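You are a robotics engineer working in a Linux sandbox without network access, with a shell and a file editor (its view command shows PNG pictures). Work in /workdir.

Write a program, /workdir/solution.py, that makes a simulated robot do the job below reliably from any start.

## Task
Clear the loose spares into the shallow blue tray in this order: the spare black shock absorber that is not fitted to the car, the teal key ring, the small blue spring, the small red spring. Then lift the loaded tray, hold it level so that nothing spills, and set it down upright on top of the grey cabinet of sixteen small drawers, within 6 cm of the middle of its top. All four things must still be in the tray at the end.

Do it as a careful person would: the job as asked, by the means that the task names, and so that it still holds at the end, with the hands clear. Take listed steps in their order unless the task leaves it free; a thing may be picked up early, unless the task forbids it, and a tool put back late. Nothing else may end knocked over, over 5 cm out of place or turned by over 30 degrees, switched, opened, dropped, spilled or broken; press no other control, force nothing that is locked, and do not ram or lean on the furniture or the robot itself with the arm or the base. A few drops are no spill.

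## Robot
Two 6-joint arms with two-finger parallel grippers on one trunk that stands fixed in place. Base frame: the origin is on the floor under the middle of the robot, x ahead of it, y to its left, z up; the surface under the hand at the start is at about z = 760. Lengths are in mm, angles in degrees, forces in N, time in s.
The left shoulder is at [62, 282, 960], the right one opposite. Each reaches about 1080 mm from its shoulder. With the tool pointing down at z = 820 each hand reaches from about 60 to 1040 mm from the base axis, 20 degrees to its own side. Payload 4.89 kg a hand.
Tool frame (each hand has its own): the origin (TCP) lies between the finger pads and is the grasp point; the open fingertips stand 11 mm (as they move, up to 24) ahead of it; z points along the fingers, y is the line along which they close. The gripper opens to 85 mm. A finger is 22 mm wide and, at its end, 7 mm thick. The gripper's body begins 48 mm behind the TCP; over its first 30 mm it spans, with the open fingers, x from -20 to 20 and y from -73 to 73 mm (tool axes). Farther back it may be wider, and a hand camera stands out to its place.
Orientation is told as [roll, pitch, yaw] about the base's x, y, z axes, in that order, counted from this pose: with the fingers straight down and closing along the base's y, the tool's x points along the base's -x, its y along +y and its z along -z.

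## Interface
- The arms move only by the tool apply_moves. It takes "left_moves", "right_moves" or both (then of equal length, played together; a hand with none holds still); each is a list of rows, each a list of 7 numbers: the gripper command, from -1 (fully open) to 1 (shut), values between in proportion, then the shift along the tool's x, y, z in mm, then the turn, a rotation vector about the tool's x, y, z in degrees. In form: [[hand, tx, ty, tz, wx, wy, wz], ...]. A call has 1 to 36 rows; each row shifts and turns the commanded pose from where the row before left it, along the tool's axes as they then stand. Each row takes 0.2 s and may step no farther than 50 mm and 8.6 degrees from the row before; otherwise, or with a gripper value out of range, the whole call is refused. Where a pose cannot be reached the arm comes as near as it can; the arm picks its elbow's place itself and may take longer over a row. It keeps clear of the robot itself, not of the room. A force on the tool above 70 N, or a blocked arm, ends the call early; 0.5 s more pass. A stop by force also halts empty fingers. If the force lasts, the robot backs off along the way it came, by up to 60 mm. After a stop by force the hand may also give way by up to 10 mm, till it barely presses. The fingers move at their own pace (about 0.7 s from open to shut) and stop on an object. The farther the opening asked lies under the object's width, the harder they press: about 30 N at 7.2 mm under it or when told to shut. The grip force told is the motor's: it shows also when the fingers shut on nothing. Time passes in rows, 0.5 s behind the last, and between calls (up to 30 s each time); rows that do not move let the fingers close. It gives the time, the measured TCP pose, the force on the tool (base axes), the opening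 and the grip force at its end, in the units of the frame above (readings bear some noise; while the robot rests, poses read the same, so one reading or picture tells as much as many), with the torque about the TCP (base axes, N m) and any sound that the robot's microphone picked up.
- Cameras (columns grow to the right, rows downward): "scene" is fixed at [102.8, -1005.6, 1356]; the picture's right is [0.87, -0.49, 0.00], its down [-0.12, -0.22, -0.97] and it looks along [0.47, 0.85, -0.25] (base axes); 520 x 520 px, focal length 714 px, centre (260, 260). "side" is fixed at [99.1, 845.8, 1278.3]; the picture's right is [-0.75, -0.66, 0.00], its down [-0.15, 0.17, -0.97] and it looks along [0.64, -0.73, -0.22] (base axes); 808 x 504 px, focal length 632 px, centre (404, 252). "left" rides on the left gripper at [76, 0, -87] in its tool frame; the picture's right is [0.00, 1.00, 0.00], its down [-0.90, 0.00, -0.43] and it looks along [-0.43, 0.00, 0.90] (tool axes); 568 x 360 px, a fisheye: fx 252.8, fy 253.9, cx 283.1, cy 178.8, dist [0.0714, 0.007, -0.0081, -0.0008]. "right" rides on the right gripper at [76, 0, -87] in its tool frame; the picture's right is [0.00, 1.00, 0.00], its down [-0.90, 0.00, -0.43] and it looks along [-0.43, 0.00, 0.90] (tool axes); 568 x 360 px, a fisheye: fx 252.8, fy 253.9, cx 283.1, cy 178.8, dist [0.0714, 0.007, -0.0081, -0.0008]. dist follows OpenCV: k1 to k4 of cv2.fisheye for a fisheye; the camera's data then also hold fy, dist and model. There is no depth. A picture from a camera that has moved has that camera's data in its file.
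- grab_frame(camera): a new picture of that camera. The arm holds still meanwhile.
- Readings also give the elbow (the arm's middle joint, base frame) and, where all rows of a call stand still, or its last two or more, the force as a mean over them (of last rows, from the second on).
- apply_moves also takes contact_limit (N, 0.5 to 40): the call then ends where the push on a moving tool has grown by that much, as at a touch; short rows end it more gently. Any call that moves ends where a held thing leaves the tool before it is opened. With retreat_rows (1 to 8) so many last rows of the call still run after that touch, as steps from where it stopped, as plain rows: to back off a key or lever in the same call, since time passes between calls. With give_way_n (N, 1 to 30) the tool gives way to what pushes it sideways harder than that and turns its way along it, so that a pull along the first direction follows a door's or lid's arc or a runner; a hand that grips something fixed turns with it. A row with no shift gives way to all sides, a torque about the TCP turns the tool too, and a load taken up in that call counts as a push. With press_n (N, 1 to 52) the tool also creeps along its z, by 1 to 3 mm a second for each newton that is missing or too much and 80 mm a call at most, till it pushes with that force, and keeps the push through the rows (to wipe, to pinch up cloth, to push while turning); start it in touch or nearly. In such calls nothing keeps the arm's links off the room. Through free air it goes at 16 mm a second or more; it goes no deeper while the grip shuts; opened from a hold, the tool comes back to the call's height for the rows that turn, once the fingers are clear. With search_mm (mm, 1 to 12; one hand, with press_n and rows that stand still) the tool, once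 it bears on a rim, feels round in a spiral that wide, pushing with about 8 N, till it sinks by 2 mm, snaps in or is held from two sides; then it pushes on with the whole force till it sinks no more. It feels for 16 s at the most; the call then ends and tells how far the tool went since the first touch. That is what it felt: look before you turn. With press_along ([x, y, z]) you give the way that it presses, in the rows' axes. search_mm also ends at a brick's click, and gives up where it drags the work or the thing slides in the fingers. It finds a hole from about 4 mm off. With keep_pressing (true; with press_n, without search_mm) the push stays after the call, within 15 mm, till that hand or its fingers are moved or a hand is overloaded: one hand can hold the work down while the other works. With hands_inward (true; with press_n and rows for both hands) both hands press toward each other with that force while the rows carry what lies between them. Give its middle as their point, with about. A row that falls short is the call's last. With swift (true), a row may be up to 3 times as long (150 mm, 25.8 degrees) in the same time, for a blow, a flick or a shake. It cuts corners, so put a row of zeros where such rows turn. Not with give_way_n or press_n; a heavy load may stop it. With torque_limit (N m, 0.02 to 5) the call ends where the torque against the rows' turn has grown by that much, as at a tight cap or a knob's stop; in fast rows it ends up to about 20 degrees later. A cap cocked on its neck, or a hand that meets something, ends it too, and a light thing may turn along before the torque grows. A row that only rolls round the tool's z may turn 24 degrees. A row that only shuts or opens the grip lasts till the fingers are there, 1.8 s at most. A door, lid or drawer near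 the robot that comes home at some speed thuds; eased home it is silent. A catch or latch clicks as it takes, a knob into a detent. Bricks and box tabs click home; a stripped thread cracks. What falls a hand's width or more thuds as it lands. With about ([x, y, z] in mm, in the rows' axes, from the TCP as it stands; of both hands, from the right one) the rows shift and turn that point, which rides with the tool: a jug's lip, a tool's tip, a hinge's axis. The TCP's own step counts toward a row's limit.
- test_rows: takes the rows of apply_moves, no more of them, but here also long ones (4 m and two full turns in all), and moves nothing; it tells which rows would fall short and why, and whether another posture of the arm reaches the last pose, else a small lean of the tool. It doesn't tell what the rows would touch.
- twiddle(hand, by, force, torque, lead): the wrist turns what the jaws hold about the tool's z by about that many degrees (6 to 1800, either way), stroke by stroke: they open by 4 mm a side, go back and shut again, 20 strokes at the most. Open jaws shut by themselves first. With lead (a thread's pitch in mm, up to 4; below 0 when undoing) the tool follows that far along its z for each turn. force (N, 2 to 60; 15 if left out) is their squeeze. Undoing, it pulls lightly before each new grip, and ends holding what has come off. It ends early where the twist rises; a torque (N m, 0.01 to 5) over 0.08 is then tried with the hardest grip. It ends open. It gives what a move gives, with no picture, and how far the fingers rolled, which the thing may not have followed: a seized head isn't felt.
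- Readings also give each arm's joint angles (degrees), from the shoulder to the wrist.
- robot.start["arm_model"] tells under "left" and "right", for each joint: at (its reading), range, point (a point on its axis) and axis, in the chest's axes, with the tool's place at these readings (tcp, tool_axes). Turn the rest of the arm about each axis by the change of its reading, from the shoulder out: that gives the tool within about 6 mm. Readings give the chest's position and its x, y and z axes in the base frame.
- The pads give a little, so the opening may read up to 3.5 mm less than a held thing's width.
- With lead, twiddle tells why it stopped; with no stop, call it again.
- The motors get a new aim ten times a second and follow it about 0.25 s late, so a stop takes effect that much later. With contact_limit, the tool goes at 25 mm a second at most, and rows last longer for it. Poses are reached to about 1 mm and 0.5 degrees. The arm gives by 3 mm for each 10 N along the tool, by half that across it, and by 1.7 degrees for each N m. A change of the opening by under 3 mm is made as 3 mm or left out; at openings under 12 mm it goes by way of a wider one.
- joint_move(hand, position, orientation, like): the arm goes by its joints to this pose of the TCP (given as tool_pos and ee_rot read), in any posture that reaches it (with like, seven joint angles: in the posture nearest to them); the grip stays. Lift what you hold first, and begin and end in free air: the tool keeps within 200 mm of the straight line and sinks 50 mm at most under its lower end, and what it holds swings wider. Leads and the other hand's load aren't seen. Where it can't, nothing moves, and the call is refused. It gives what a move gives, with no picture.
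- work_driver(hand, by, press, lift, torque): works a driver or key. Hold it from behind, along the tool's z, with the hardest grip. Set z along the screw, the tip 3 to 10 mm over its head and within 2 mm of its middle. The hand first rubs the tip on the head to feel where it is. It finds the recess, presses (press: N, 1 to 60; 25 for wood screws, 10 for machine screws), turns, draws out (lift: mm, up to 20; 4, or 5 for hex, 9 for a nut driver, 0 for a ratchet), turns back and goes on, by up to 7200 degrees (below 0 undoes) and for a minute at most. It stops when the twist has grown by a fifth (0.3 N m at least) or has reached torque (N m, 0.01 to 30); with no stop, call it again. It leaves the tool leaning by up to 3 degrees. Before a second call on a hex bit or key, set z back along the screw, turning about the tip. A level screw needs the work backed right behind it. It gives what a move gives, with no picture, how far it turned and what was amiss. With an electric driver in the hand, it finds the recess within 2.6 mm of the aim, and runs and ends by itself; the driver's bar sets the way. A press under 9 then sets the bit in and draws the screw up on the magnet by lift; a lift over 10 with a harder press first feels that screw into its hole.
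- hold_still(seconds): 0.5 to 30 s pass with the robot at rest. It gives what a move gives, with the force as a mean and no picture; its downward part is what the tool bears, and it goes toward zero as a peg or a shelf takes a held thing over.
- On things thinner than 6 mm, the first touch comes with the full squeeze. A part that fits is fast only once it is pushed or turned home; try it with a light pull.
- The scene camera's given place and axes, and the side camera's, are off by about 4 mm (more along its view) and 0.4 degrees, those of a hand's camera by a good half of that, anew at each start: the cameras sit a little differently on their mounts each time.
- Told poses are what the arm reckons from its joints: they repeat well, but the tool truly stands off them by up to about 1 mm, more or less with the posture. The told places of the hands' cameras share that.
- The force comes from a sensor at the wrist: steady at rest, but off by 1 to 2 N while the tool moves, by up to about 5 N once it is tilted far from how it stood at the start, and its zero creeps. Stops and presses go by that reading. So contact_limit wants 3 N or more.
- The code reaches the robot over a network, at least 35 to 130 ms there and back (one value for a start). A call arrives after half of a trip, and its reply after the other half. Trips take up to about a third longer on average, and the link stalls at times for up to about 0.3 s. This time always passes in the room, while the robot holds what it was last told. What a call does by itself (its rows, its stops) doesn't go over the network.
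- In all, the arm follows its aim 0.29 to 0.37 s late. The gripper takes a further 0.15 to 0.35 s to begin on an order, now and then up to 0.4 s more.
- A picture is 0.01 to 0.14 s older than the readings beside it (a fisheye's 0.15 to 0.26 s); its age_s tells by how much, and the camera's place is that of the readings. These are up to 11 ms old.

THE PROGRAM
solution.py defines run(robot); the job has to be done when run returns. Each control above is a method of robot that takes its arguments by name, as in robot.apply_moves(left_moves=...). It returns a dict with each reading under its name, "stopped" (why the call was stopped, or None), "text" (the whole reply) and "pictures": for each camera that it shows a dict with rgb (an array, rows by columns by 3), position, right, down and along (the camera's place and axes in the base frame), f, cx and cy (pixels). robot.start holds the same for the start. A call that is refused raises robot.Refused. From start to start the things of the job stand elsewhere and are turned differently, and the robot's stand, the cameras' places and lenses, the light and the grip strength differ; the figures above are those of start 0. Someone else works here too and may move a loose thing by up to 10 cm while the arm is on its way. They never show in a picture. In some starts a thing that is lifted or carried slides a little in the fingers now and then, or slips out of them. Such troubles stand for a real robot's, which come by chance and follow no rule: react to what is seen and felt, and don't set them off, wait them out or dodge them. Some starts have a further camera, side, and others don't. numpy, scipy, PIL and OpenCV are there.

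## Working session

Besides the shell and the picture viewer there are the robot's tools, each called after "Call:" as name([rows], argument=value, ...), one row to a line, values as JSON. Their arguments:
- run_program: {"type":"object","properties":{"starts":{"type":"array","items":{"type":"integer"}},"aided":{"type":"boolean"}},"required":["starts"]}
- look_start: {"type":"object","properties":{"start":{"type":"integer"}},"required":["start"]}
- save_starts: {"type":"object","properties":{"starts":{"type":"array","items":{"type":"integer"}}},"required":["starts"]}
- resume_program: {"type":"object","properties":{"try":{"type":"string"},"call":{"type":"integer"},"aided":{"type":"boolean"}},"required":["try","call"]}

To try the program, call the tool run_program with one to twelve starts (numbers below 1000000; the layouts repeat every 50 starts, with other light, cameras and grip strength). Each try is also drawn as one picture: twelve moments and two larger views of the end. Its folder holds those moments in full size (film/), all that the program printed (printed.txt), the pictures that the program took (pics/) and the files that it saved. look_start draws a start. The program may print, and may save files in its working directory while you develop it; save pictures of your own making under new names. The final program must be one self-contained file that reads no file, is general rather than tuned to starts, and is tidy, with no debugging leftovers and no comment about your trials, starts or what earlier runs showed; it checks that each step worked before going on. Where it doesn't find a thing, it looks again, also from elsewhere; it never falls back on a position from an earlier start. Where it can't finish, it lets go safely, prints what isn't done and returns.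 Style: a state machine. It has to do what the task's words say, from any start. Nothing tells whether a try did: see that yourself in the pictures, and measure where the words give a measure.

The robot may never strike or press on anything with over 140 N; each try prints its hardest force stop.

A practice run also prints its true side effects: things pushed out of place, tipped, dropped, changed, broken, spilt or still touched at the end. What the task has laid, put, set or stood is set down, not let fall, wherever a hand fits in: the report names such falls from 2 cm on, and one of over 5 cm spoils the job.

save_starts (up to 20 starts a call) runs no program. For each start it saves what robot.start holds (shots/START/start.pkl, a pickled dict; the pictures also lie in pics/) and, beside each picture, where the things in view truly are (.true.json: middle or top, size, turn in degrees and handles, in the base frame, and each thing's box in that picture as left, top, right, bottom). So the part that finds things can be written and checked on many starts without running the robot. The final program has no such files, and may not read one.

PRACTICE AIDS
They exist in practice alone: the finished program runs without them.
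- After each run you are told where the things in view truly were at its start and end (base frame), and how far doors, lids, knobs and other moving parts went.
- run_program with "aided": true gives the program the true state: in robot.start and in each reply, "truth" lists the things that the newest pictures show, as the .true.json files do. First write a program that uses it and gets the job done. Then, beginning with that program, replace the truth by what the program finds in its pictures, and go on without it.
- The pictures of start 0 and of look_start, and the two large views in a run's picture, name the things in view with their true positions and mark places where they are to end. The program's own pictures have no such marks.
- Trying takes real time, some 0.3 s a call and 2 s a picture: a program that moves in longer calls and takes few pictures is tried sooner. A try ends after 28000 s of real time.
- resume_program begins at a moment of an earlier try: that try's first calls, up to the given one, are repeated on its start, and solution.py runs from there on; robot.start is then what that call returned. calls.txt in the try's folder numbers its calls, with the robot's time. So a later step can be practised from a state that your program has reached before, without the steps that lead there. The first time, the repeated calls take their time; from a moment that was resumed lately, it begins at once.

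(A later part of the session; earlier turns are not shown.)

```bash
cd /workdir && cat src/a_geometry.py src/b_view.py
```

```text
"""Clear four spares into the blue tray and set the tray on the drawer cabinet.

Everything is found with the two hand cameras. Lengths are mm, angles degrees,
all in the base frame unless a name says otherwise. The job itself is the state
machine in class Job at the end of this file.
"""
from collections import Counter
from contextlib import suppress
from dataclasses import dataclass, replace
from itertools import product

import cv2
import numpy as np
from scipy import ndimage
from scipy.optimize import least_squares
from scipy.spatial import ConvexHull, QhullError
from scipy.spatial.transform import Rotation

BENCH_Z = 760.0
UP = np.array([0.0, 0.0, 1.0])
FINGERS_DOWN = np.diag([-1.0, 1.0, -1.0])
FULL_OPENING = 85.0
CABINET_SIZE = np.array([160.0, 400.0, 300.0])
DRAWER_PULL = 12.0
TRAY_SIZE = np.array([100.0, 75.0, 20.0])
TRAY_WALL = 3.0
TRAY_FLOOR = 4.0
HOVER = 50.0
SKIM = 22.0
RELEASE_GAP = 5.0


# ---------------------------------------------------------------- geometry

def unit(vector):
    return vector / np.maximum(np.linalg.norm(vector, axis=-1, keepdims=True), 1e-9)


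def turned(axis, degrees):
    """The rotation matrix of a turn about an axis."""
    return Rotation.from_rotvec(np.radians(degrees) * np.asarray(axis, float)).as_matrix()


def heading(vector):
    return float(np.degrees(np.arctan2(vector[1], vector[0])))


def wrapped(degrees, period=360.0):
    return (degrees + period / 2) % period - period / 2


@dataclass(frozen=True)
class Pose:
    """A frame: its origin, and its axes as the columns of a matrix."""
    at: np.ndarray
    axes: np.ndarray

    @staticmethod
    def level(at, yaw=0.0):
        return Pose(np.array(at, float), turned(UP, yaw))

    @staticmethod
    def tool(at, yaw=0.0, pitch=0.0, roll=0.0):
        """Fingers down; pitch swings their tips toward the yaw, roll to its left."""
        lean = turned([0, 1, 0], -pitch) @ turned([1, 0, 0], roll)
        return Pose(np.array(at, float), turned(UP, yaw) @ lean @ FINGERS_DOWN)

    @property
    def yaw(self):
        return heading(self.axes[:, 0])

    @property
    def tilt(self):
        return float(np.degrees(np.arccos(np.clip(self.axes[2, 2], -1, 1))))

    def __matmul__(self, other):
        return Pose(self.outward(other.at), self.axes @ other.axes)

    def inverse(self):
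        return Pose(-self.at @ self.axes, self.axes.T)

    def outward(self, points):
        """Points of this frame, in the frame around it."""
        return np.asarray(points, float) @ self.axes.T + self.at

    def inward(self, points):
        return (np.asarray(points, float) - self.at) @ self.axes

    def shifted(self, shift):
        return Pose(self.at + shift, self.axes)

    def facing_like(self, other):
        """This pose or its half turn about its z, whichever is nearer to the other's yaw."""
        return self @ Pose.level(np.zeros(3), 180 * (abs(wrapped(self.yaw - other.yaw)) > 90))

    def turn_to(self, other):
        """The rotation vector, in this frame's axes, that leads to the other's."""
        return Rotation.from_matrix(self.axes.T @ other.axes).as_rotvec(degrees=True)

    def steps_to(self, other, step, turn):
        """Evenly spaced poses up to the other one, which is the last of them."""
        shift, spin = other.at - self.at, self.turn_to(other)
        count = int(max(np.linalg.norm(shift) / step, np.linalg.norm(spin) / turn)) + 1
        parts = np.arange(1, count + 1)[:, None] / count
        spins = Rotation.from_rotvec(parts * spin, degrees=True).as_matrix()
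        return [Pose(self.at + part * shift, self.axes @ s) for part, s in zip(parts, spins)]


def box_corners(xs, ys, zs):
    return np.array(list(product(xs, ys, zs)), float)


def box_around(size):
    """The corners of a box that stands on the origin."""
    return box_corners((-0.5, 0.5), (-0.5, 0.5), (0, 1)) * size


def rounded_rectangle(length, width, radius, z):
    angles = np.radians([0, 30, 60, 90])
    quarter = (np.array([length / 2 - radius, width / 2 - radius])
               + radius * np.column_stack([np.cos(angles), np.sin(angles)]))
    return np.array([[sx * x, sy * y, z] for sx, sy in product((1, -1), repeat=2)
                     for x, y in quarter])


def box_distance(points, pose, size):
    """Signed distance to a box that stands on the origin of the pose."""
    beyond = np.abs(pose.inward(points) - [0, 0, size[2] / 2]) - np.asarray(size) / 2
    return (np.linalg.norm(np.maximum(beyond, 0), axis=-1)
            + np.minimum(beyond.max(axis=-1), 0))


def fingertip_depth(opening):
    """How far ahead of the TCP the fingertips stand: they swing on a parallel linkage."""
    return np.sqrt(57.15 ** 2 - (opening / 2 - 6.2) ** 2) - 33.1


def finger_pad(opening, side):
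    tip = fingertip_depth(opening)
    return box_corners((-11, 11), side * (opening / 2 + np.array([0, 7])), (tip, tip - 37))


def hand_parts(opening):
    """Convex pieces of the gripper that show in its own camera, in the tool frame."""
    tip, half = fingertip_depth(opening), opening / 2
    parts = [box_corners((-20, 20), (-40, 40), (-51, -75))]
    for side in (1, -1):
        knuckle = box_corners((-20, 20), side * (half + np.array([0, 26])), (tip - 42, tip - 52))
        parts += [finger_pad(opening, side),
                  box_corners((-9, 9), side * (half + np.array([4, 14])), (tip - 4, tip - 42)),
                  np.vstack([knuckle, box_corners((-20, 20), (side * 5, side * 70), (-75,))])]
    return parts


TRAY_SHAPE = np.vstack([rounded_rectangle(*TRAY_SIZE[:2] - 0.4, 9.8, 18.8),
                        rounded_rectangle(*TRAY_SIZE[:2] - 2.4, 8.8, 3.3)])
CABINET_SHAPE = box_around(CABINET_SIZE)


# ---------------------------------------------------------------- pictures

def ramp(values, zero, one):
    return np.clip((values - zero) / (one - zero), 0, 1)


def sample(image, pixels, outside=0.0):
    """Bilinear samples of an image at pixel positions (..., 2)."""
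    return ndimage.map_coordinates(image, [pixels[..., 1], pixels[..., 0]], order=1, cval=outside)


class View:
    """One picture of a hand's fisheye camera, balanced so that the bench is white."""

    def __init__(self, picture, tool, opening, mount_error, white=None):
        self.picture, self.tool, self.opening = picture, tool, opening
        self.origin = np.array(picture["position"], float) + tool.axes @ mount_error
        self.axes = np.array([picture["right"], picture["down"], picture["along"]], float)
        self.focal = np.array([picture["f"], picture.get("fy", picture["f"])])
        self.centre = np.array([picture["cx"], picture["cy"]])
        self.distortion = np.append(np.array(picture["dist"])[::-1], 1.0)
        rgb = cv2.GaussianBlur(picture["rgb"].astype(np.float32), (0, 0), 0.6)
        self.shape = rgb.shape[:2]
        self.open = self._open_mask(mount_error)
        self.white = self._bench_colour(rgb, white)
        red, green, blue = np.moveaxis(rgb / self.white + 0.02, 2, 0).astype(np.float32)
        self.light = (red + green + blue) / 3
        self.red, self.blue = np.log(red / green), np.log(blue / green)
        shade = 0.25 * cv2.GaussianBlur(self.light, (0, 0), 8) + 0.04
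        self.blueness = np.clip((blue - red) / shade, 0, 4)

    def _open_mask(self, mount_error):
        """Pixels that show the room, not the hand or the lens's rim."""
        mask = np.zeros(self.shape, np.uint8)
        cv2.circle(mask, tuple(self.centre.astype(int).tolist()), int(1.12 * self.focal[0]), 1, -1)
        for part in hand_parts(self.opening):
            mask[self.silhouette(self.tool.outward(part))] = 0
        margin = 7 if mount_error.any() else 15
        return cv2.erode(mask, np.ones((margin, margin), np.uint8), borderValue=0) > 0

    def _bench_colour(self, rgb, known):
        ground = np.stack(np.meshgrid(np.arange(300, 1000, 8.0), np.arange(-400, 400, 8.0),
                                      [BENCH_Z]), -1).reshape(-1, 3)
        columns, rows = self.project(ground[self.shows(ground)]).astype(int).T
        colours = rgb[rows, columns]
        if known is not None:
            ratio = colours / known
            level = ratio.mean(axis=1)
            colours = colours[(np.ptp(ratio, axis=1) < 0.15 * level) & (level > 0.7)]
            if len(colours) < 200:
                return known
        level = colours.mean(axis=1)
        return np.median(colours[level >= np.median(level)], axis=0)

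    def project(self, points):
        local = (points - self.origin) @ self.axes.T
        off_axis = np.hypot(local[..., 0], local[..., 1]) + 1e-9
        angle = np.minimum(np.arctan2(off_axis, local[..., 2]), 1.5)
        radius = angle * np.polyval(self.distortion, angle * angle)
        return self.centre + self.focal * local[..., :2] * (radius / off_axis)[..., None]

    def rays(self, pixels):
        plane = (np.asarray(pixels, float) - self.centre) / self.focal
        angle = radius = np.linalg.norm(plane, axis=-1, keepdims=True) + 1e-9
        for _ in range(8):
            angle = radius / np.polyval(self.distortion, angle * angle)
        return np.concatenate([plane / radius * np.sin(angle), np.cos(angle)], -1) @ self.axes

    def on_plane(self, pixels, z):
        rays = self.rays(pixels)
        return self.origin + rays * (z - self.origin[2]) / np.minimum(rays[..., 2:], -1e-3)

    def lookup(self, image, points):
        """An image's nearest pixels at these points; zero outside the picture."""
        pixels = self.project(points).round().astype(int) + 1
        return np.pad(image, 1)[np.clip(pixels[..., 1], 0, self.shape[0] + 1),
                                np.clip(pixels[..., 0], 0, self.shape[1] + 1)]

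    def shows(self, points):
        return self.lookup(self.open, points)

    def outline(self, corners, spacing=0.012):
        """Points round a convex body's silhouette, as (corner, next corner, part of the way)."""
        rays = unit(corners - self.origin)
        middle = unit(rays.mean(axis=0))
        across = unit(np.cross(self.axes[1], middle))
        flat = rays @ np.array([across, np.cross(middle, across)]).T
        hull = ConvexHull(flat / np.maximum(rays @ middle, 0.05)[:, None]).vertices
        first, second, along = [], [], []
        for a, b in zip(hull, np.roll(hull, -1)):
            count = int(np.linalg.norm(rays[a] - rays[b]) / spacing) + 1
            first += [a] * count
            second += [b] * count
            along += list((np.arange(count) + 0.5) / count)
        return np.array(first), np.array(second), np.array(along)[:, None]

    def contour(self, corners, spacing=0.012):
        first, second, along = self.outline(corners, spacing)
        return self.project(corners[first] + along * (corners[second] - corners[first]))

    def silhouette(self, corners):
        outline = self.contour(corners).round().astype(np.int32)
        return cv2.fillPoly(np.zeros(self.shape, np.uint8), [outline], 1) > 0


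def match_edges(view, image, usable, corners, reach):
    """Look for the edge across each point of a silhouette; also count the points looked at."""
    offsets = np.arange(-reach - 1.5, reach + 1.6, 0.5)
    first, second, along = view.outline(corners)
    edge = corners[second] - corners[first]
    pixels = view.project(corners[first] + along * edge)
    tangent = unit(view.project(corners[first] + (along + 0.01) * edge) - pixels)
    normal = tangent[:, ::-1] * [1, -1]
    line = pixels[:, None] + offsets[:, None] * normal[:, None]
    profile = sample(image, line)
    fall = np.maximum(profile[:, :-6] - profile[:, 6:], 0)
    near_peak = np.abs(np.arange(fall.shape[1]) - fall.argmax(axis=1)[:, None]) <= 4
    weight = (fall * near_peak) ** 3 + 1e-12
    found = pixels + (weight @ offsets[3:-3] / weight.sum(axis=1))[:, None] * normal
    seen = sample(usable.astype(np.float32), line).min(axis=1) > 0.99
    good = seen & (fall.max(axis=1) > 0.25)
    return [part[good] for part in (first, second, along, normal, found)], seen.sum()


def fit_outline(layers, values, reaches, stiffness=0.0):
    """Adjust values until silhouettes lie on the edges of their images.

    A layer is (view, image, usable, body): body(values) gives the corners of a convex body,
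    and the image is high inside it and low around it. Returns the values and the share of
    the usable outline that was found where it belongs.
    """
    start = np.array(values, float)
    change, share = np.zeros(len(start)), 0.0
    for reach in reaches if layers else ():
        matches, counts = zip(*[match_edges(view, image, usable, body(start + change), reach)
                                for view, image, usable, body in layers])

        def misses(trial):
            parts = []
            for (view, _, _, body), (first, second, along, normal, found) in zip(layers, matches):
                corners = body(start + trial)
                pixels = view.project(corners[first] + along * (corners[second] - corners[first]))
                parts.append(((pixels - found) * normal).sum(axis=1))
            return np.concatenate(parts)

        if len(misses(change)) < 12:
            return start + change, 0.0
        change = least_squares(lambda c: np.append(misses(c), np.multiply(stiffness, c)), change,
                               loss="cauchy", f_scale=max(1.0, reach / 4), max_nfev=15).x
        share = (np.abs(misses(change)) < 0.7 * reach).sum() / sum(counts)
    return start + change, share


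def measure_mount_error(views):
    """How far the camera sits off its told place, from the fingertips in open-jawed views."""
    view = views[0]
    darkness = 1 - np.percentile([np.minimum(v.light, 0.7) for v in views], 80, axis=0) / 0.7
    layers = []
    for side in (1, -1):
        pad = view.tool.outward(finger_pad(view.opening, side))
        column, row = view.project(pad[[0, 4]].mean(axis=0)).astype(int).tolist()
        tip = np.zeros(view.shape, np.uint8)
        cv2.rectangle(tip, (column - 30 * side, row - 40), (column + 14 * side, row + 45), 1, -1)
        layers.append((view, darkness, tip, lambda s, pad=pad: pad - view.tool.axes @ s))
    shift, share = fit_outline(layers, np.zeros(3), (7, 4, 3), stiffness=0.3)
    told = [v.tool.inward(v.origin) for v in views]
    return shift + told[0] - np.mean(told, axis=0) if share > 0.6 else np.zeros(3)
```

```bash
cd /workdir && cat src/c_find.py
```

```text
# ---------------------------------------------------------------- the cabinet and the tray

def neutral(view):
    """How surely a pixel has the hue of the bench, which the grey cabinet shares."""
    return (ramp(np.abs(view.red + 0.02), 0.17, 0.09)
            * ramp(view.blue, -0.26, -0.06) * ramp(view.blue, 0.22, 0.12))


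def cabinet_corners(values):
    return Pose.level([values[0], values[1], BENCH_Z], values[2]).outward(CABINET_SHAPE)


def fit_cabinet(views, guess):
    """Refine the cabinet's pose on its outline, or return None."""
    layers = [(view, 1.5 * neutral(view) * ramp(view.light, 1.0, 0.25), view.open, cabinet_corners)
              for view in views if view.shows(guess.outward(CABINET_SHAPE)).sum() > 1]
    (x, y, yaw), share = fit_outline(layers, [*guess.at[:2], guess.yaw], (10, 6, 4, 3, 3))
    return Pose.level([x, y, BENCH_Z], yaw) if share > 0.6 else None


def find_cabinet(views):
    """The cabinet's pose (origin under its middle, x from front to back), or None."""
    gains = [((neutral(view) * ramp(view.light, 0.1, 0.2) * ramp(view.light, 0.8, 0.6) - 0.45)
              * view.open)[2::4, 2::4] for view in views]

    def grey_covered(values):
        total = 0.0
        for view, gain in zip(views, gains):
            pixels = (view.contour(cabinet_corners(values), spacing=0.15) / 4).astype(np.int32)
            total += gain[cv2.fillPoly(np.zeros(gain.shape, np.uint8), [pixels], 1) > 0].sum()
        return total

    best = max(product(range(700, 1200, 40), range(-400, 640, 40), (0,)), key=grey_covered)
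    for step in (16, 6):
        best = max((np.add(best, np.multiply(move, (step, step, step / 3)))
                    for move in product((-2, -1, 0, 1, 2), repeat=3)), key=grey_covered)
    return fit_cabinet(views, Pose.level([*best[:2], BENCH_Z], best[2]))


def ground_grid(low, high, step, z):
    xs, ys = np.arange(low[0], high[0], step), np.arange(low[1], high[1], step)
    return np.stack(np.meshgrid(xs, ys, [z], indexing="ij"), -1)[:, :, 0]


def best_match(images, templates, step, reach, yaws):
    """The score, grid index and yaw at which weighted regions best fit gridded images.

    templates(x, y) gives one weight array for each image, in the thing's own axes.
    """
    offsets = np.arange(-int(reach / step), int(reach / step) + 1) * step
    x, y = np.meshgrid(offsets, offsets, indexing="ij")
    best = (-np.inf, None, None)
    for yaw in yaws:
        cos, sin = np.cos(np.radians(yaw)), np.sin(np.radians(yaw))
        scores = sum(cv2.filter2D(image.astype(np.float32), -1, weights.astype(np.float32),
                                  borderType=cv2.BORDER_CONSTANT)
                     for image, weights in zip(images, templates(cos * x + sin * y,
                                                                 cos * y - sin * x)))
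        if scores.max() > best[0]:
            best = (scores.max(), np.unravel_index(scores.argmax(), scores.shape), yaw)
    return best


def tray_blue(view):
    return ramp(view.blue, 0.26, 0.36) * ramp(view.red, -0.15, -0.3) * (view.light > 0.12)


def fit_tray(views, guess, free=(0, 1, 5), reaches=(12, 8, 5, 3, 3), least_share=0.65):
    """Refine a tray pose on its outline; free lists which of x, y, z and the turns may change."""
    def moved(values):
        change = np.zeros(6)
        change[list(free)] = values
        spin = Rotation.from_rotvec(change[3:], degrees=True).as_matrix()
        return guess @ Pose(change[:3], spin)

    layers = [(view, view.blueness, view.open, lambda values: moved(values).outward(TRAY_SHAPE))
              for view in views]
    values, share = fit_outline(layers, np.zeros(len(free)), reaches, stiffness=0.02)
    return moved(values) if share > least_share else None


def fit_standing_tray(views, guess, ground):
    """Refine a level tray pose; it stands flat on the ground unless the views belie that."""
    tray = fit_tray(views, guess, free=range(6), reaches=(20, 12, 8, 5, 3, 3))
    if tray is not None and tray.tilt > 4:
        if -12 < tray.outward(box_around(TRAY_SIZE))[:, 2].min() - ground < 30:
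            return tray
    tray = fit_tray(views, guess, free=(0, 1, 2, 5))
    if tray is None or abs(max(tray.at[2], BENCH_Z) - ground) > 8:
        return tray
    return fit_tray(views, Pose.level([*tray.at[:2], ground], tray.yaw), reaches=(5, 3, 3))


def find_tray(views, low, high, z=BENCH_Z):
    """The pose of the tray (origin under its middle, x along it) standing near z, or None."""
    def template(x, y):
        beyond = np.maximum(np.abs(x) - TRAY_SIZE[0] / 2, np.abs(y) - TRAY_SIZE[1] / 2)
        inside, around = beyond < 0, (beyond > 4) & (beyond < 16)
        return [inside / inside.sum() - around / around.sum()]

    blues = [tray_blue(view) * view.open for view in views]
    for raised in (0, 22):
        grid = ground_grid(low, high, 3.0, z + raised + 12)
        shown = sum(view.shows(grid) for view in views)
        blue = sum(view.lookup(image, grid) for view, image in zip(views, blues))
        blue = ndimage.grey_closing(blue / np.maximum(shown, 1), size=7)
        score, index, yaw = best_match([blue], template, 3.0, 90, range(0, 180, 6))
        guess = Pose.level([*grid[index][:2], z + raised], yaw)
        walls = guess.outward(np.vstack([TRAY_SHAPE * part for part in (0.8, 0.88, 0.96)]))
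        showing = [view for view, image in zip(views, blues)
                   if view.lookup(image, walls).mean() > 0.3]
        tray = fit_standing_tray(showing, guess, z) if score > 0.35 else None
        if tray is not None:
            return tray
    return None


# ---------------------------------------------------------------- the spares

@dataclass(frozen=True)
class Spare:
    """A loose part. Its frame has x along its length when it lies."""
    name: str
    kind: str
    length: float
    width: float
    height: float
    tint: object
    spread: tuple

    @property
    def size(self):
        return np.array([self.length, self.width, self.height], float)


SHOCK = Spare("shock absorber", "shock", 62, 18, 16,
              lambda v: np.minimum(v.red + v.blue, 2.5 * v.blue + 0.1) / 2 * (v.light < 0.6),
              (2.0, 8.5, 4.0, 15.0))
KEY_RING = Spare("key ring", "fob", 44, 17, 7,
                 lambda v: (-v.red - 2.5 * np.abs(v.blue + 0.06)) * v.light / 1.5,
                 (2.0, 7.0, 4.0, 13.0))
BLUE_SPRING = Spare("blue spring", "spring", 24, 14, 14,
                    lambda v: (v.blue + 0.8 * np.minimum(v.red, 0) - 2 * np.maximum(v.red, 0)),
                    (2.5, 7.0, 3.5, 10.0))
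RED_SPRING = Spare("red spring", "spring", 24, 14, 14,
                   lambda v: 0.7 * (v.red - 1.2 * np.abs(v.blue)),
                   (2.5, 7.0, 3.5, 10.0))
SPARES = (SHOCK, KEY_RING, BLUE_SPRING, RED_SPRING)


@dataclass
class Sighting:
    """A patch of a spare's colour in one view."""
    view: View
    ray: np.ndarray
    covariance: np.ndarray
    yaw: float
    score: float

    def at_height(self, z):
        return self.view.origin + self.ray * (z - self.view.origin[2]) / self.ray[2]

    def miss(self, point):
        return np.linalg.norm(np.cross(point - self.view.origin, self.ray))


def sightings(view, spare, z):
    """Patches that have the spare's colour and size if they lie at about this height."""
    tint = np.maximum(spare.tint(view), 0) * view.open * (view.light > 0.07)
    smooth = cv2.GaussianBlur(tint.astype(np.float32), (0, 0), 1.0)
    scale = view.focal[0] / max(view.origin[2] - z, 100)
    gap = 2 * int(1.5 * scale) + 1
    mask = cv2.morphologyEx((smooth > 0.05).astype(np.uint8), cv2.MORPH_CLOSE,
                            np.ones((gap, gap), np.uint8))
    labels, _ = ndimage.label(mask)
    plain = np.maximum(neutral(view) * (view.light > 0.45), tray_blue(view))
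    found = []
    for label, (rows, columns) in enumerate(ndimage.find_objects(labels), 1):
        pad = int(4 + 4 * scale)
        window = (slice(max(rows.start - pad, 0), rows.stop + pad),
                  slice(max(columns.start - pad, 0), columns.stop + pad))
        patch = labels[window] == label
        if not 12 <= patch.sum() <= 20000 or smooth[window][patch].max() < 0.075:
            continue
        distance = ndimage.distance_transform_edt(~patch)
        if not view.open[window][distance < 2].all():
            continue
        weights = tint[window][patch] + 1e-6
        rays = view.rays(np.argwhere(patch)[:, ::-1] + [window[1].start, window[0].start])
        ray = unit(weights @ rays)
        if ray[2] > -0.35:
            continue
        reach = (z - view.origin[2]) / ray[2]
        covariance = np.cov(rays.T * reach, aweights=weights)
        thin, long = np.sqrt(np.linalg.eigvalsh(covariance)[1:])
        if not (spare.spread[0] < thin < spare.spread[1]
                and spare.spread[2] < long < spare.spread[3]):
            continue
        ground = rays[:, :2] / rays[:, 2:]
        yaw = heading(np.linalg.eigh(np.cov(ground.T, aweights=weights))[1][:, 1])
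        around = (distance > 2) & (distance <= pad) & view.open[window]
        sighting = Sighting(view, ray, covariance, yaw, plain[window][around].mean())
        if spare.kind == "shock":
            sighting = match_shock(sighting, z)
        elif spare.kind == "spring" and view.light[window][patch].mean() < 0.36:
            continue
        if sighting.score > 0.3:
            found.append(sighting)
    return found


def band(x, y, near, far, inner, outer):
    """Weights that average over near < x < far and inner < |y| < outer."""
    region = (ramp(np.abs(x - (near + far) / 2), (far - near + 1) / 2, (far - near - 1) / 2)
              * ramp(np.abs(y), outer + 0.5, outer - 0.5) * (np.abs(y) >= inner))
    return region / region.sum()


def shock_colours(view, pose):
    """How well the colours along a pose are the shock's: bronze cap, purple body, brass rod."""
    grid = ground_grid((-32, -18), (33, 19), 1.0, 0)
    x, y = grid[..., 0], grid[..., 1]
    pixels = view.project(pose.outward(grid))
    light, red, blue = (sample(image, pixels) for image in (view.light, view.red, view.blue))
    purple = ramp(red, 0.15, 0.35) * ramp(blue, 0, 0.12)
    bronze = ramp(red, 0.03, 0.08) * ramp(red, 0.3, 0.2) * ramp(blue, 0, -0.05) * (light < 0.55)
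    brass = ramp(blue, -0.12, -0.3) * ramp(red, 0.35, 0.2)
    body_only = (band(x, y, -8, 10, 0, 4) - band(x, y, -23, -15, 0, 5)
                 - band(x, y, 17, 30, 0, 5) - band(x, y, -12, 14, 10, 16))
    return np.sum(0.5 * purple * body_only + 0.3 * bronze * band(x, y, -22, -16, 0, 4)
                  + 0.4 * brass * band(x, y, 18, 31, 0, 4))


def match_shock(sighting, z):
    """Refine a purple patch on the shock absorber's shape, and score it by shape and colours."""
    def template(x, y):
        dark = (band(x, y, -24, 14, 0, 8.5) - 0.7 * band(x, y, -24, 12, 9.5, 15)
                - 0.15 * band(x, y, -32, -25, 6, 12) - 0.15 * band(x, y, -38, -32, 0, 8))
        return [0.7 * dark, 0.5 * (band(x, y, -13, 14, 0, 7) - band(x, y, -24, -14, 0, 8))]

    view, middle = sighting.view, sighting.at_height(z)
    grid = ground_grid(middle - 48, middle + 48, 1.0, z)
    pixels = view.project(grid)
    images = [sample(ramp(view.light, 0.75, 0.35), pixels, 0.5),
              sample(ramp(SHOCK.tint(view), 0.04, 0.16), pixels)]
    yaw = best_match(images, template, 1.0, 40, range(0, 360, 12))[2]
    score, index, yaw = best_match(images, template, 1.0, 40, range(yaw - 10, yaw + 11, 2))
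    score += shock_colours(view, Pose.level(grid[index], yaw)) - 0.8
    return replace(sighting, ray=unit(grid[index] - view.origin), yaw=yaw, score=score)


def meet(group, z, trust=0.02):
    """The point nearest to the rays of some sightings, drawn lightly toward the height z."""
    matrix, vector = trust * np.outer(UP, UP), trust * z * UP
    for sighting in group:
        across = np.eye(3) - np.outer(sighting.ray, sighting.ray)
        matrix, vector = matrix + across, vector + across @ sighting.view.origin
    return np.linalg.solve(matrix, vector)


def candidates(views, spare, z):
    """Places that several views agree on, the best first, as (score, point, sightings)."""
    pool = [sighting for view in views for sighting in sightings(view, spare, z)]
    found = []
    while pool:
        groups = []
        for seed, lift in product(pool, (-8, 0, 8, 16)):
            point = seed.at_height(z + lift)
            group = [s for s in pool if s.miss(point) < 7]
            groups.append((sum(s.score for s in group), group))
        score, group = max(groups, key=lambda entry: entry[0])
        pool = [s for s in pool if not any(s is member for member in group)]
        found.append((score, meet(group, z), group))
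    return found


@dataclass
class Place:
    """Where a spare is: a level pose under its middle, and its extent along that pose's axes."""
    pose: Pose
    size: np.ndarray

    @property
    def middle(self):
        return self.pose.at + UP * self.size[2] / 2

    @property
    def upright(self):
        return self.size[2] > self.size[0]


def spring_axis(group):
    """The axis, upright or level, that best explains the spread of a spring's patches."""
    def misfit(axis):
        along = np.outer(axis, axis)
        model = 48.0 * along + 21.0 * (np.eye(3) - along)
        total = 0.0
        for sighting in group:
            across = np.eye(3) - np.outer(sighting.ray, sighting.ray)
            error = across @ model @ across - sighting.covariance
            total += np.sum((error - np.trace(error) / 2 * across) ** 2)
        return total

    return min([UP] + [turned(UP, yaw)[:, 0] for yaw in range(0, 180, 6)], key=misfit)


def ring_side(group, middle, yaw):
    """The fob's yaw, turned so that its x axis points to the brass ring."""
    def brass(direction):
        patch = Pose.level(middle, direction).outward(ground_grid((20, -14), (38, 14), 1.0, -2))
        return sum(s.view.lookup((s.view.blue < -0.2) & s.view.open, patch).sum() for s in group)

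    return max((yaw, yaw + 180), key=brass)


def place_of(spare, group, z):
    """A spare's place from sightings of it; z is a guess at the height of its middle."""
    middle = meet(group, z, trust=0.002)
    size = spare.size
    if spare.kind == "spring":
        axis = spring_axis(group)
        yaw = heading(axis)
        size = size[::-1] if axis[2] else size
    else:
        steep = np.array([s.ray[2] ** 4 for s in group])
        yaw = np.degrees(np.angle(steep @ np.exp(2j * np.radians([s.yaw for s in group])))) / 2
        yaw = ring_side(group, middle, yaw) if spare.kind == "fob" else yaw
    ground = middle[2] - size[2] / 2
    if ground < BENCH_Z + 4:
        ground = BENCH_Z
        middle = meet(group, ground + size[2] / 2, trust=10)
    return Place(Pose.level([*middle[:2], ground], yaw), size)


def spares_in_tray(view, tray):
    """The spares that show against the tray's blue, each with its pose in the tray's frame."""
    def shock(x, y):
        return [0.6 * band(x, y, -24, 14, 0, 6) + 0.4 * band(x, y, -31, 31, 0, 2)
                - 0.3 * band(x, y, -20, 20, 11, 15)]

    def fob(x, y):
        return [band(x, y, -17, 17, 0, 5) - 0.5 * band(x, y, -17, 17, 10, 13)]

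    def spring(x, y):
        return [(np.hypot(x, y) < 8) / 200]

    grid = ground_grid(TRAY_WALL - TRAY_SIZE / 2, TRAY_SIZE / 2 - TRAY_WALL, 1.0, TRAY_FLOOR + 8)
    pixels = view.project(tray.outward(grid))
    red, blue = (sample(image, pixels) for image in (view.red, view.blue))
    red, blue = red - np.median(red), blue - np.median(blue)
    looks = {SHOCK: (ramp(red, 0.2, 0.5), shock, 0.6),
             KEY_RING: (ramp(blue, -0.15, -0.3) * ramp(red, 0.1, -0.1), fob, 0.35),
             RED_SPRING: (ramp(red + 0.5 * np.minimum(blue, 0), 0.45, 0.8), spring, 0.15),
             BLUE_SPRING: (ramp(blue + 0.7 * np.minimum(red, 0.2), 0.08, 0.2), spring, 0.11)}
    unclaimed, found = view.shows(tray.outward(grid)), {}
    for spare, (image, template, least) in looks.items():
        yaws = (0,) if spare.kind == "spring" else range(0, 360, 4)
        score, index, yaw = best_match([image * unclaimed], template, 1.0, 34, yaws)
        if score > least:
            found[spare] = Pose.level([*grid[index][:2], TRAY_FLOOR], yaw)
        if spare is SHOCK and spare in found:
            for size in ((52, 21, 20), (72, 12, 20)):
                unclaimed &= box_distance(grid, found[spare], size) > 0
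        if spare is RED_SPRING:
            unclaimed &= ~ndimage.binary_dilation(image * unclaimed > 0.4, iterations=4)
    return found
```

```bash
cd /workdir && cat src/d_room.py
```

```text
# ---------------------------------------------------------------- what stands in the way

class Clutter:
    """What stands on the bench: the cells through which no camera has seen open ground."""
    LOW, HIGH, CELL = np.array([260.0, -560.0, BENCH_Z + 4]), np.array([1180.0, 560.0, 965.0]), 5.0
    NEIGHBOURS = ndimage.generate_binary_structure(2, 1)[:, :, None]

    def __init__(self, cabinet):
        self.cabinet = cabinet
        axes = [np.arange(low, high, self.CELL) for low, high in zip(self.LOW, self.HIGH)]
        self.grid = np.stack(np.meshgrid(*axes, indexing="ij"), -1).astype(np.float32)
        self.filled = box_distance(self.grid, cabinet, CABINET_SIZE) > 12
        self._distances = None

    def open_ground(self, view):
        """Pixels on the bench, on flat mats or on the room beyond; pixels on the cabinet."""
        def wide(mask):
            return cv2.morphologyEx(mask.astype(np.uint8), cv2.MORPH_OPEN, np.ones((9, 9)))

        def slope(light):
            return np.hypot(*np.gradient(np.log(light)))

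        def blurred(image):
            return cv2.GaussianBlur(image, (0, 0), 2.5)

        bench = wide((slope(view.light) < 0.035) & (neutral(view) > 0.6) & (view.light > 0.5))
        blue = wide((view.blue > 0.2) & (view.red < -0.25))
        mean = blurred(view.light)
        woven = ((blurred(np.abs(view.light - mean)) > 0.06 * mean) & (slope(mean) < 0.045)
                 & (mean > 0.14) & (mean < 0.45) & (np.abs(blurred(view.red)) < 0.15))
        woven = cv2.dilate(wide(cv2.erode(woven.astype(np.uint8), None)), np.ones((7, 7)))
        pixels = np.indices(view.shape)[::-1].transpose(1, 2, 0)
        far = self.cabinet.inward(view.on_plane(pixels, BENCH_Z))[..., 0] > CABINET_SIZE[0] / 2
        room = wide(far & (view.blue < -0.08) & (view.light > 0.25) & (slope(view.light) < 0.06))
        cabinet = view.silhouette(self.cabinet.outward(CABINET_SHAPE))
        ground = cv2.dilate(bench | blue | woven | room, np.ones((3, 3))) > 0
        return (ground & view.open & ~cabinet,
                (wide(view.light > 0.25) > 0) & view.open & cabinet)

    def carve(self, view):
        """Free the cells that lie before open ground, or before the cabinet.

        High cells need open ground all round them, so that thin uprights and bars are kept.
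        """
        ground, cabinet = self.open_ground(view)
        cells = self.grid[self.filled]
        behind = view.silhouette(self.cabinet.outward(CABINET_SHAPE * 1.04))
        pixels = view.lookup(ndimage.distance_transform_edt(ground | behind | ~view.open), cells)
        clear = pixels * np.linalg.norm(cells - view.origin, axis=1) / view.focal[0]
        kind = view.lookup(ground + 2 * cabinet, cells)
        kind[clear < 9 * ramp(cells[:, 2] - BENCH_Z, 100, 150)] = 0
        eye = self.cabinet.inward(view.origin)
        local = self.cabinet.inward(cells[kind == 2])
        before = np.any((np.abs(local) > CABINET_SIZE / 2) & (local * eye > 0)
                        & (np.abs(eye) > CABINET_SIZE / 2) & [True, True, False], axis=1)
        keep = kind == 0
        keep[kind == 2] = ~before
        self.filled[self.filled] = keep
        self._distances = None

    def forget(self, pose, size):
        """Free the cells of a thing that is tracked by itself."""
        self.filled[self.filled] = box_distance(self.grid[self.filled], pose, size) > 0
        self._distances = None

    def solid(self):
        """The columns that rise from the bench, the tall ones widened.

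        Filled cells that float, with nothing to bear them, are only unseen.
        """
        solid = self.filled.copy()
        for level in range(10, solid.shape[2]):
            solid[:, :, level] &= solid[:, :, level - 3:level].any(axis=2)
        solid[:, :, 6:] = ndimage.maximum_filter(solid[:, :, 6:], footprint=self.NEIGHBOURS)
        bodies, _ = ndimage.label(solid, np.ones((3, 3, 3)))
        solid &= np.isin(bodies, bodies[:, :, :5])
        return np.logical_or.accumulate(solid[:, :, ::-1], axis=2)[:, :, ::-1]

    def distance(self, points):
        if self._distances is None:
            self._distances = ndimage.distance_transform_edt(~self.solid(), sampling=self.CELL)
        index = np.moveaxis((points - self.LOW) / self.CELL, -1, 0)
        return (ndimage.map_coordinates(self._distances, index, order=1, mode="nearest")
                + np.maximum(points[..., 2] - self.HIGH[2], 0))


class Room:
    """What the arms have to keep clear of, and where the things of the job were last seen.

    The places of the spares on the bench are in the base frame, those of the tray's contents
    in the tray's. The tray is None while it is in a hand or not found.
    """
    UNSEEN_CORNER = Pose.level([1000.0, -720.0, 1200.0]), np.array([560.0, 600.0, 600.0])

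    def __init__(self):
        self.cabinet = self.clutter = self.tray = None
        self.spares, self.contents, self.first_seen = {}, {}, {}
        self.felt = []

    @property
    def cabinet_top(self):
        return self.cabinet.outward(CABINET_SIZE * UP)

    def ground_under(self, point):
        over_cabinet = (np.abs(self.cabinet.inward(point)[:2]) < CABINET_SIZE[:2] / 2).all()
        return np.array([*point[:2], self.cabinet_top[2] if over_cabinet else BENCH_Z])

    def take_in(self, views):
        """Learn from views what else stands on the bench."""
        def unmoved(thing, pose):
            return np.linalg.norm(pose.at - self.first_seen.setdefault(thing, pose.at)) < 18

        for view in views:
            self.clutter.carve(view)
        if self.tray is not None and unmoved("tray", self.tray):
            self.clutter.forget(self.tray, TRAY_SIZE + [12, 12, 60])
        for spare, place in self.spares.items():
            if unmoved(spare, place.pose):
                pose = Pose.level([*place.pose.at[:2], BENCH_Z], place.pose.yaw)
                top = place.pose.at[2] + place.size[2] - BENCH_Z + 30
                self.clutter.forget(pose, (*place.size[:2] + 14, top))
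                if spare.kind == "fob":
                    self.clutter.forget(pose @ Pose.level([20, 6, 0]), (38, 38, top))

    def note_touch(self, arm):
        """Take it that something which the cameras have missed lies under the fingertips."""
        for side in (1, -1):
            tip = arm.pose.outward(finger_pad(arm.opening, side)[::2].mean(axis=0))
            self.felt.append((Pose.level(tip - 25 * UP, arm.pose.yaw), (30, 8, 25)))

    def in_tray(self, point):
        return self.tray is not None and box_distance(point, self.tray, TRAY_SIZE + 6 * UP) < 0

    def find_spare(self, views, spare, z, near=None):
        """The place of a spare outside the tray that two or more views agree on, or None."""
        for _, point, group in candidates(views, spare, z):
            too_far = near is not None and np.linalg.norm(point - near) > 200
            too_high = point[2] > self.ground_under(point)[2] + 55
            if len(group) > 1 and not (too_far or too_high or self.in_tray(point)):
                return place_of(spare, group, z)
        return None

    def furniture_gaps(self, points):
        """Distance to the cabinet, to its drawers' pulls and to where the cameras do not look."""
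        boxes = [self.UNSEEN_CORNER]
        if self.cabinet is not None:
            pulls = self.cabinet @ Pose.level([-CABINET_SIZE[0] / 2, 0, 30])
            boxes += [(self.cabinet, CABINET_SIZE),
                      (pulls, (2 * DRAWER_PULL, *CABINET_SIZE[1:] - 30))]
        return np.min([box_distance(points, *box) for box in boxes], axis=0)

    def thing_gaps(self, points, ignore=()):
        """Distance to the nearest loose thing."""
        boxes = {spare: (place.pose, place.size) for spare, place in self.spares.items()}
        if self.tray is not None:
            boxes["tray"] = self.tray, TRAY_SIZE
            boxes.update({spare: (self.tray @ place.pose, place.size)
                          for spare, place in self.contents.items()})
        gaps = [box_distance(points, *box) for thing, box in boxes.items() if thing not in ignore]
        gaps += [box_distance(points, *box) for box in self.felt]
        if self.clutter is not None:
            gaps.append(self.clutter.distance(points))
        return np.min(gaps + [np.full(points.shape[:-1], 200.0)], axis=0)

    def gaps(self, points, ignore=()):
        return np.minimum(self.thing_gaps(points, ignore), self.furniture_gaps(points))

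    def risk(self, centres, radii, margins, ignore=(), berth=0):
        """For each row of spheres: 0 if clear by their margins, 1 at a touch, inf at furniture.

        Loose things count as larger by the berth.
        """
        furniture = self.furniture_gaps(centres) - margins / 2
        gaps = np.minimum(self.thing_gaps(centres, ignore) - berth, furniture)
        gaps = np.where(margins > 10, np.minimum(gaps, centres[..., 2] - BENCH_Z), gaps)
        risk = np.maximum(1 - (gaps - radii) / margins, 0)
        hits = (furniture - radii < -3).any(axis=-1)
        return np.where(hits, np.inf, risk.max(axis=-1) + 0.03 * risk.sum(axis=-1))
```

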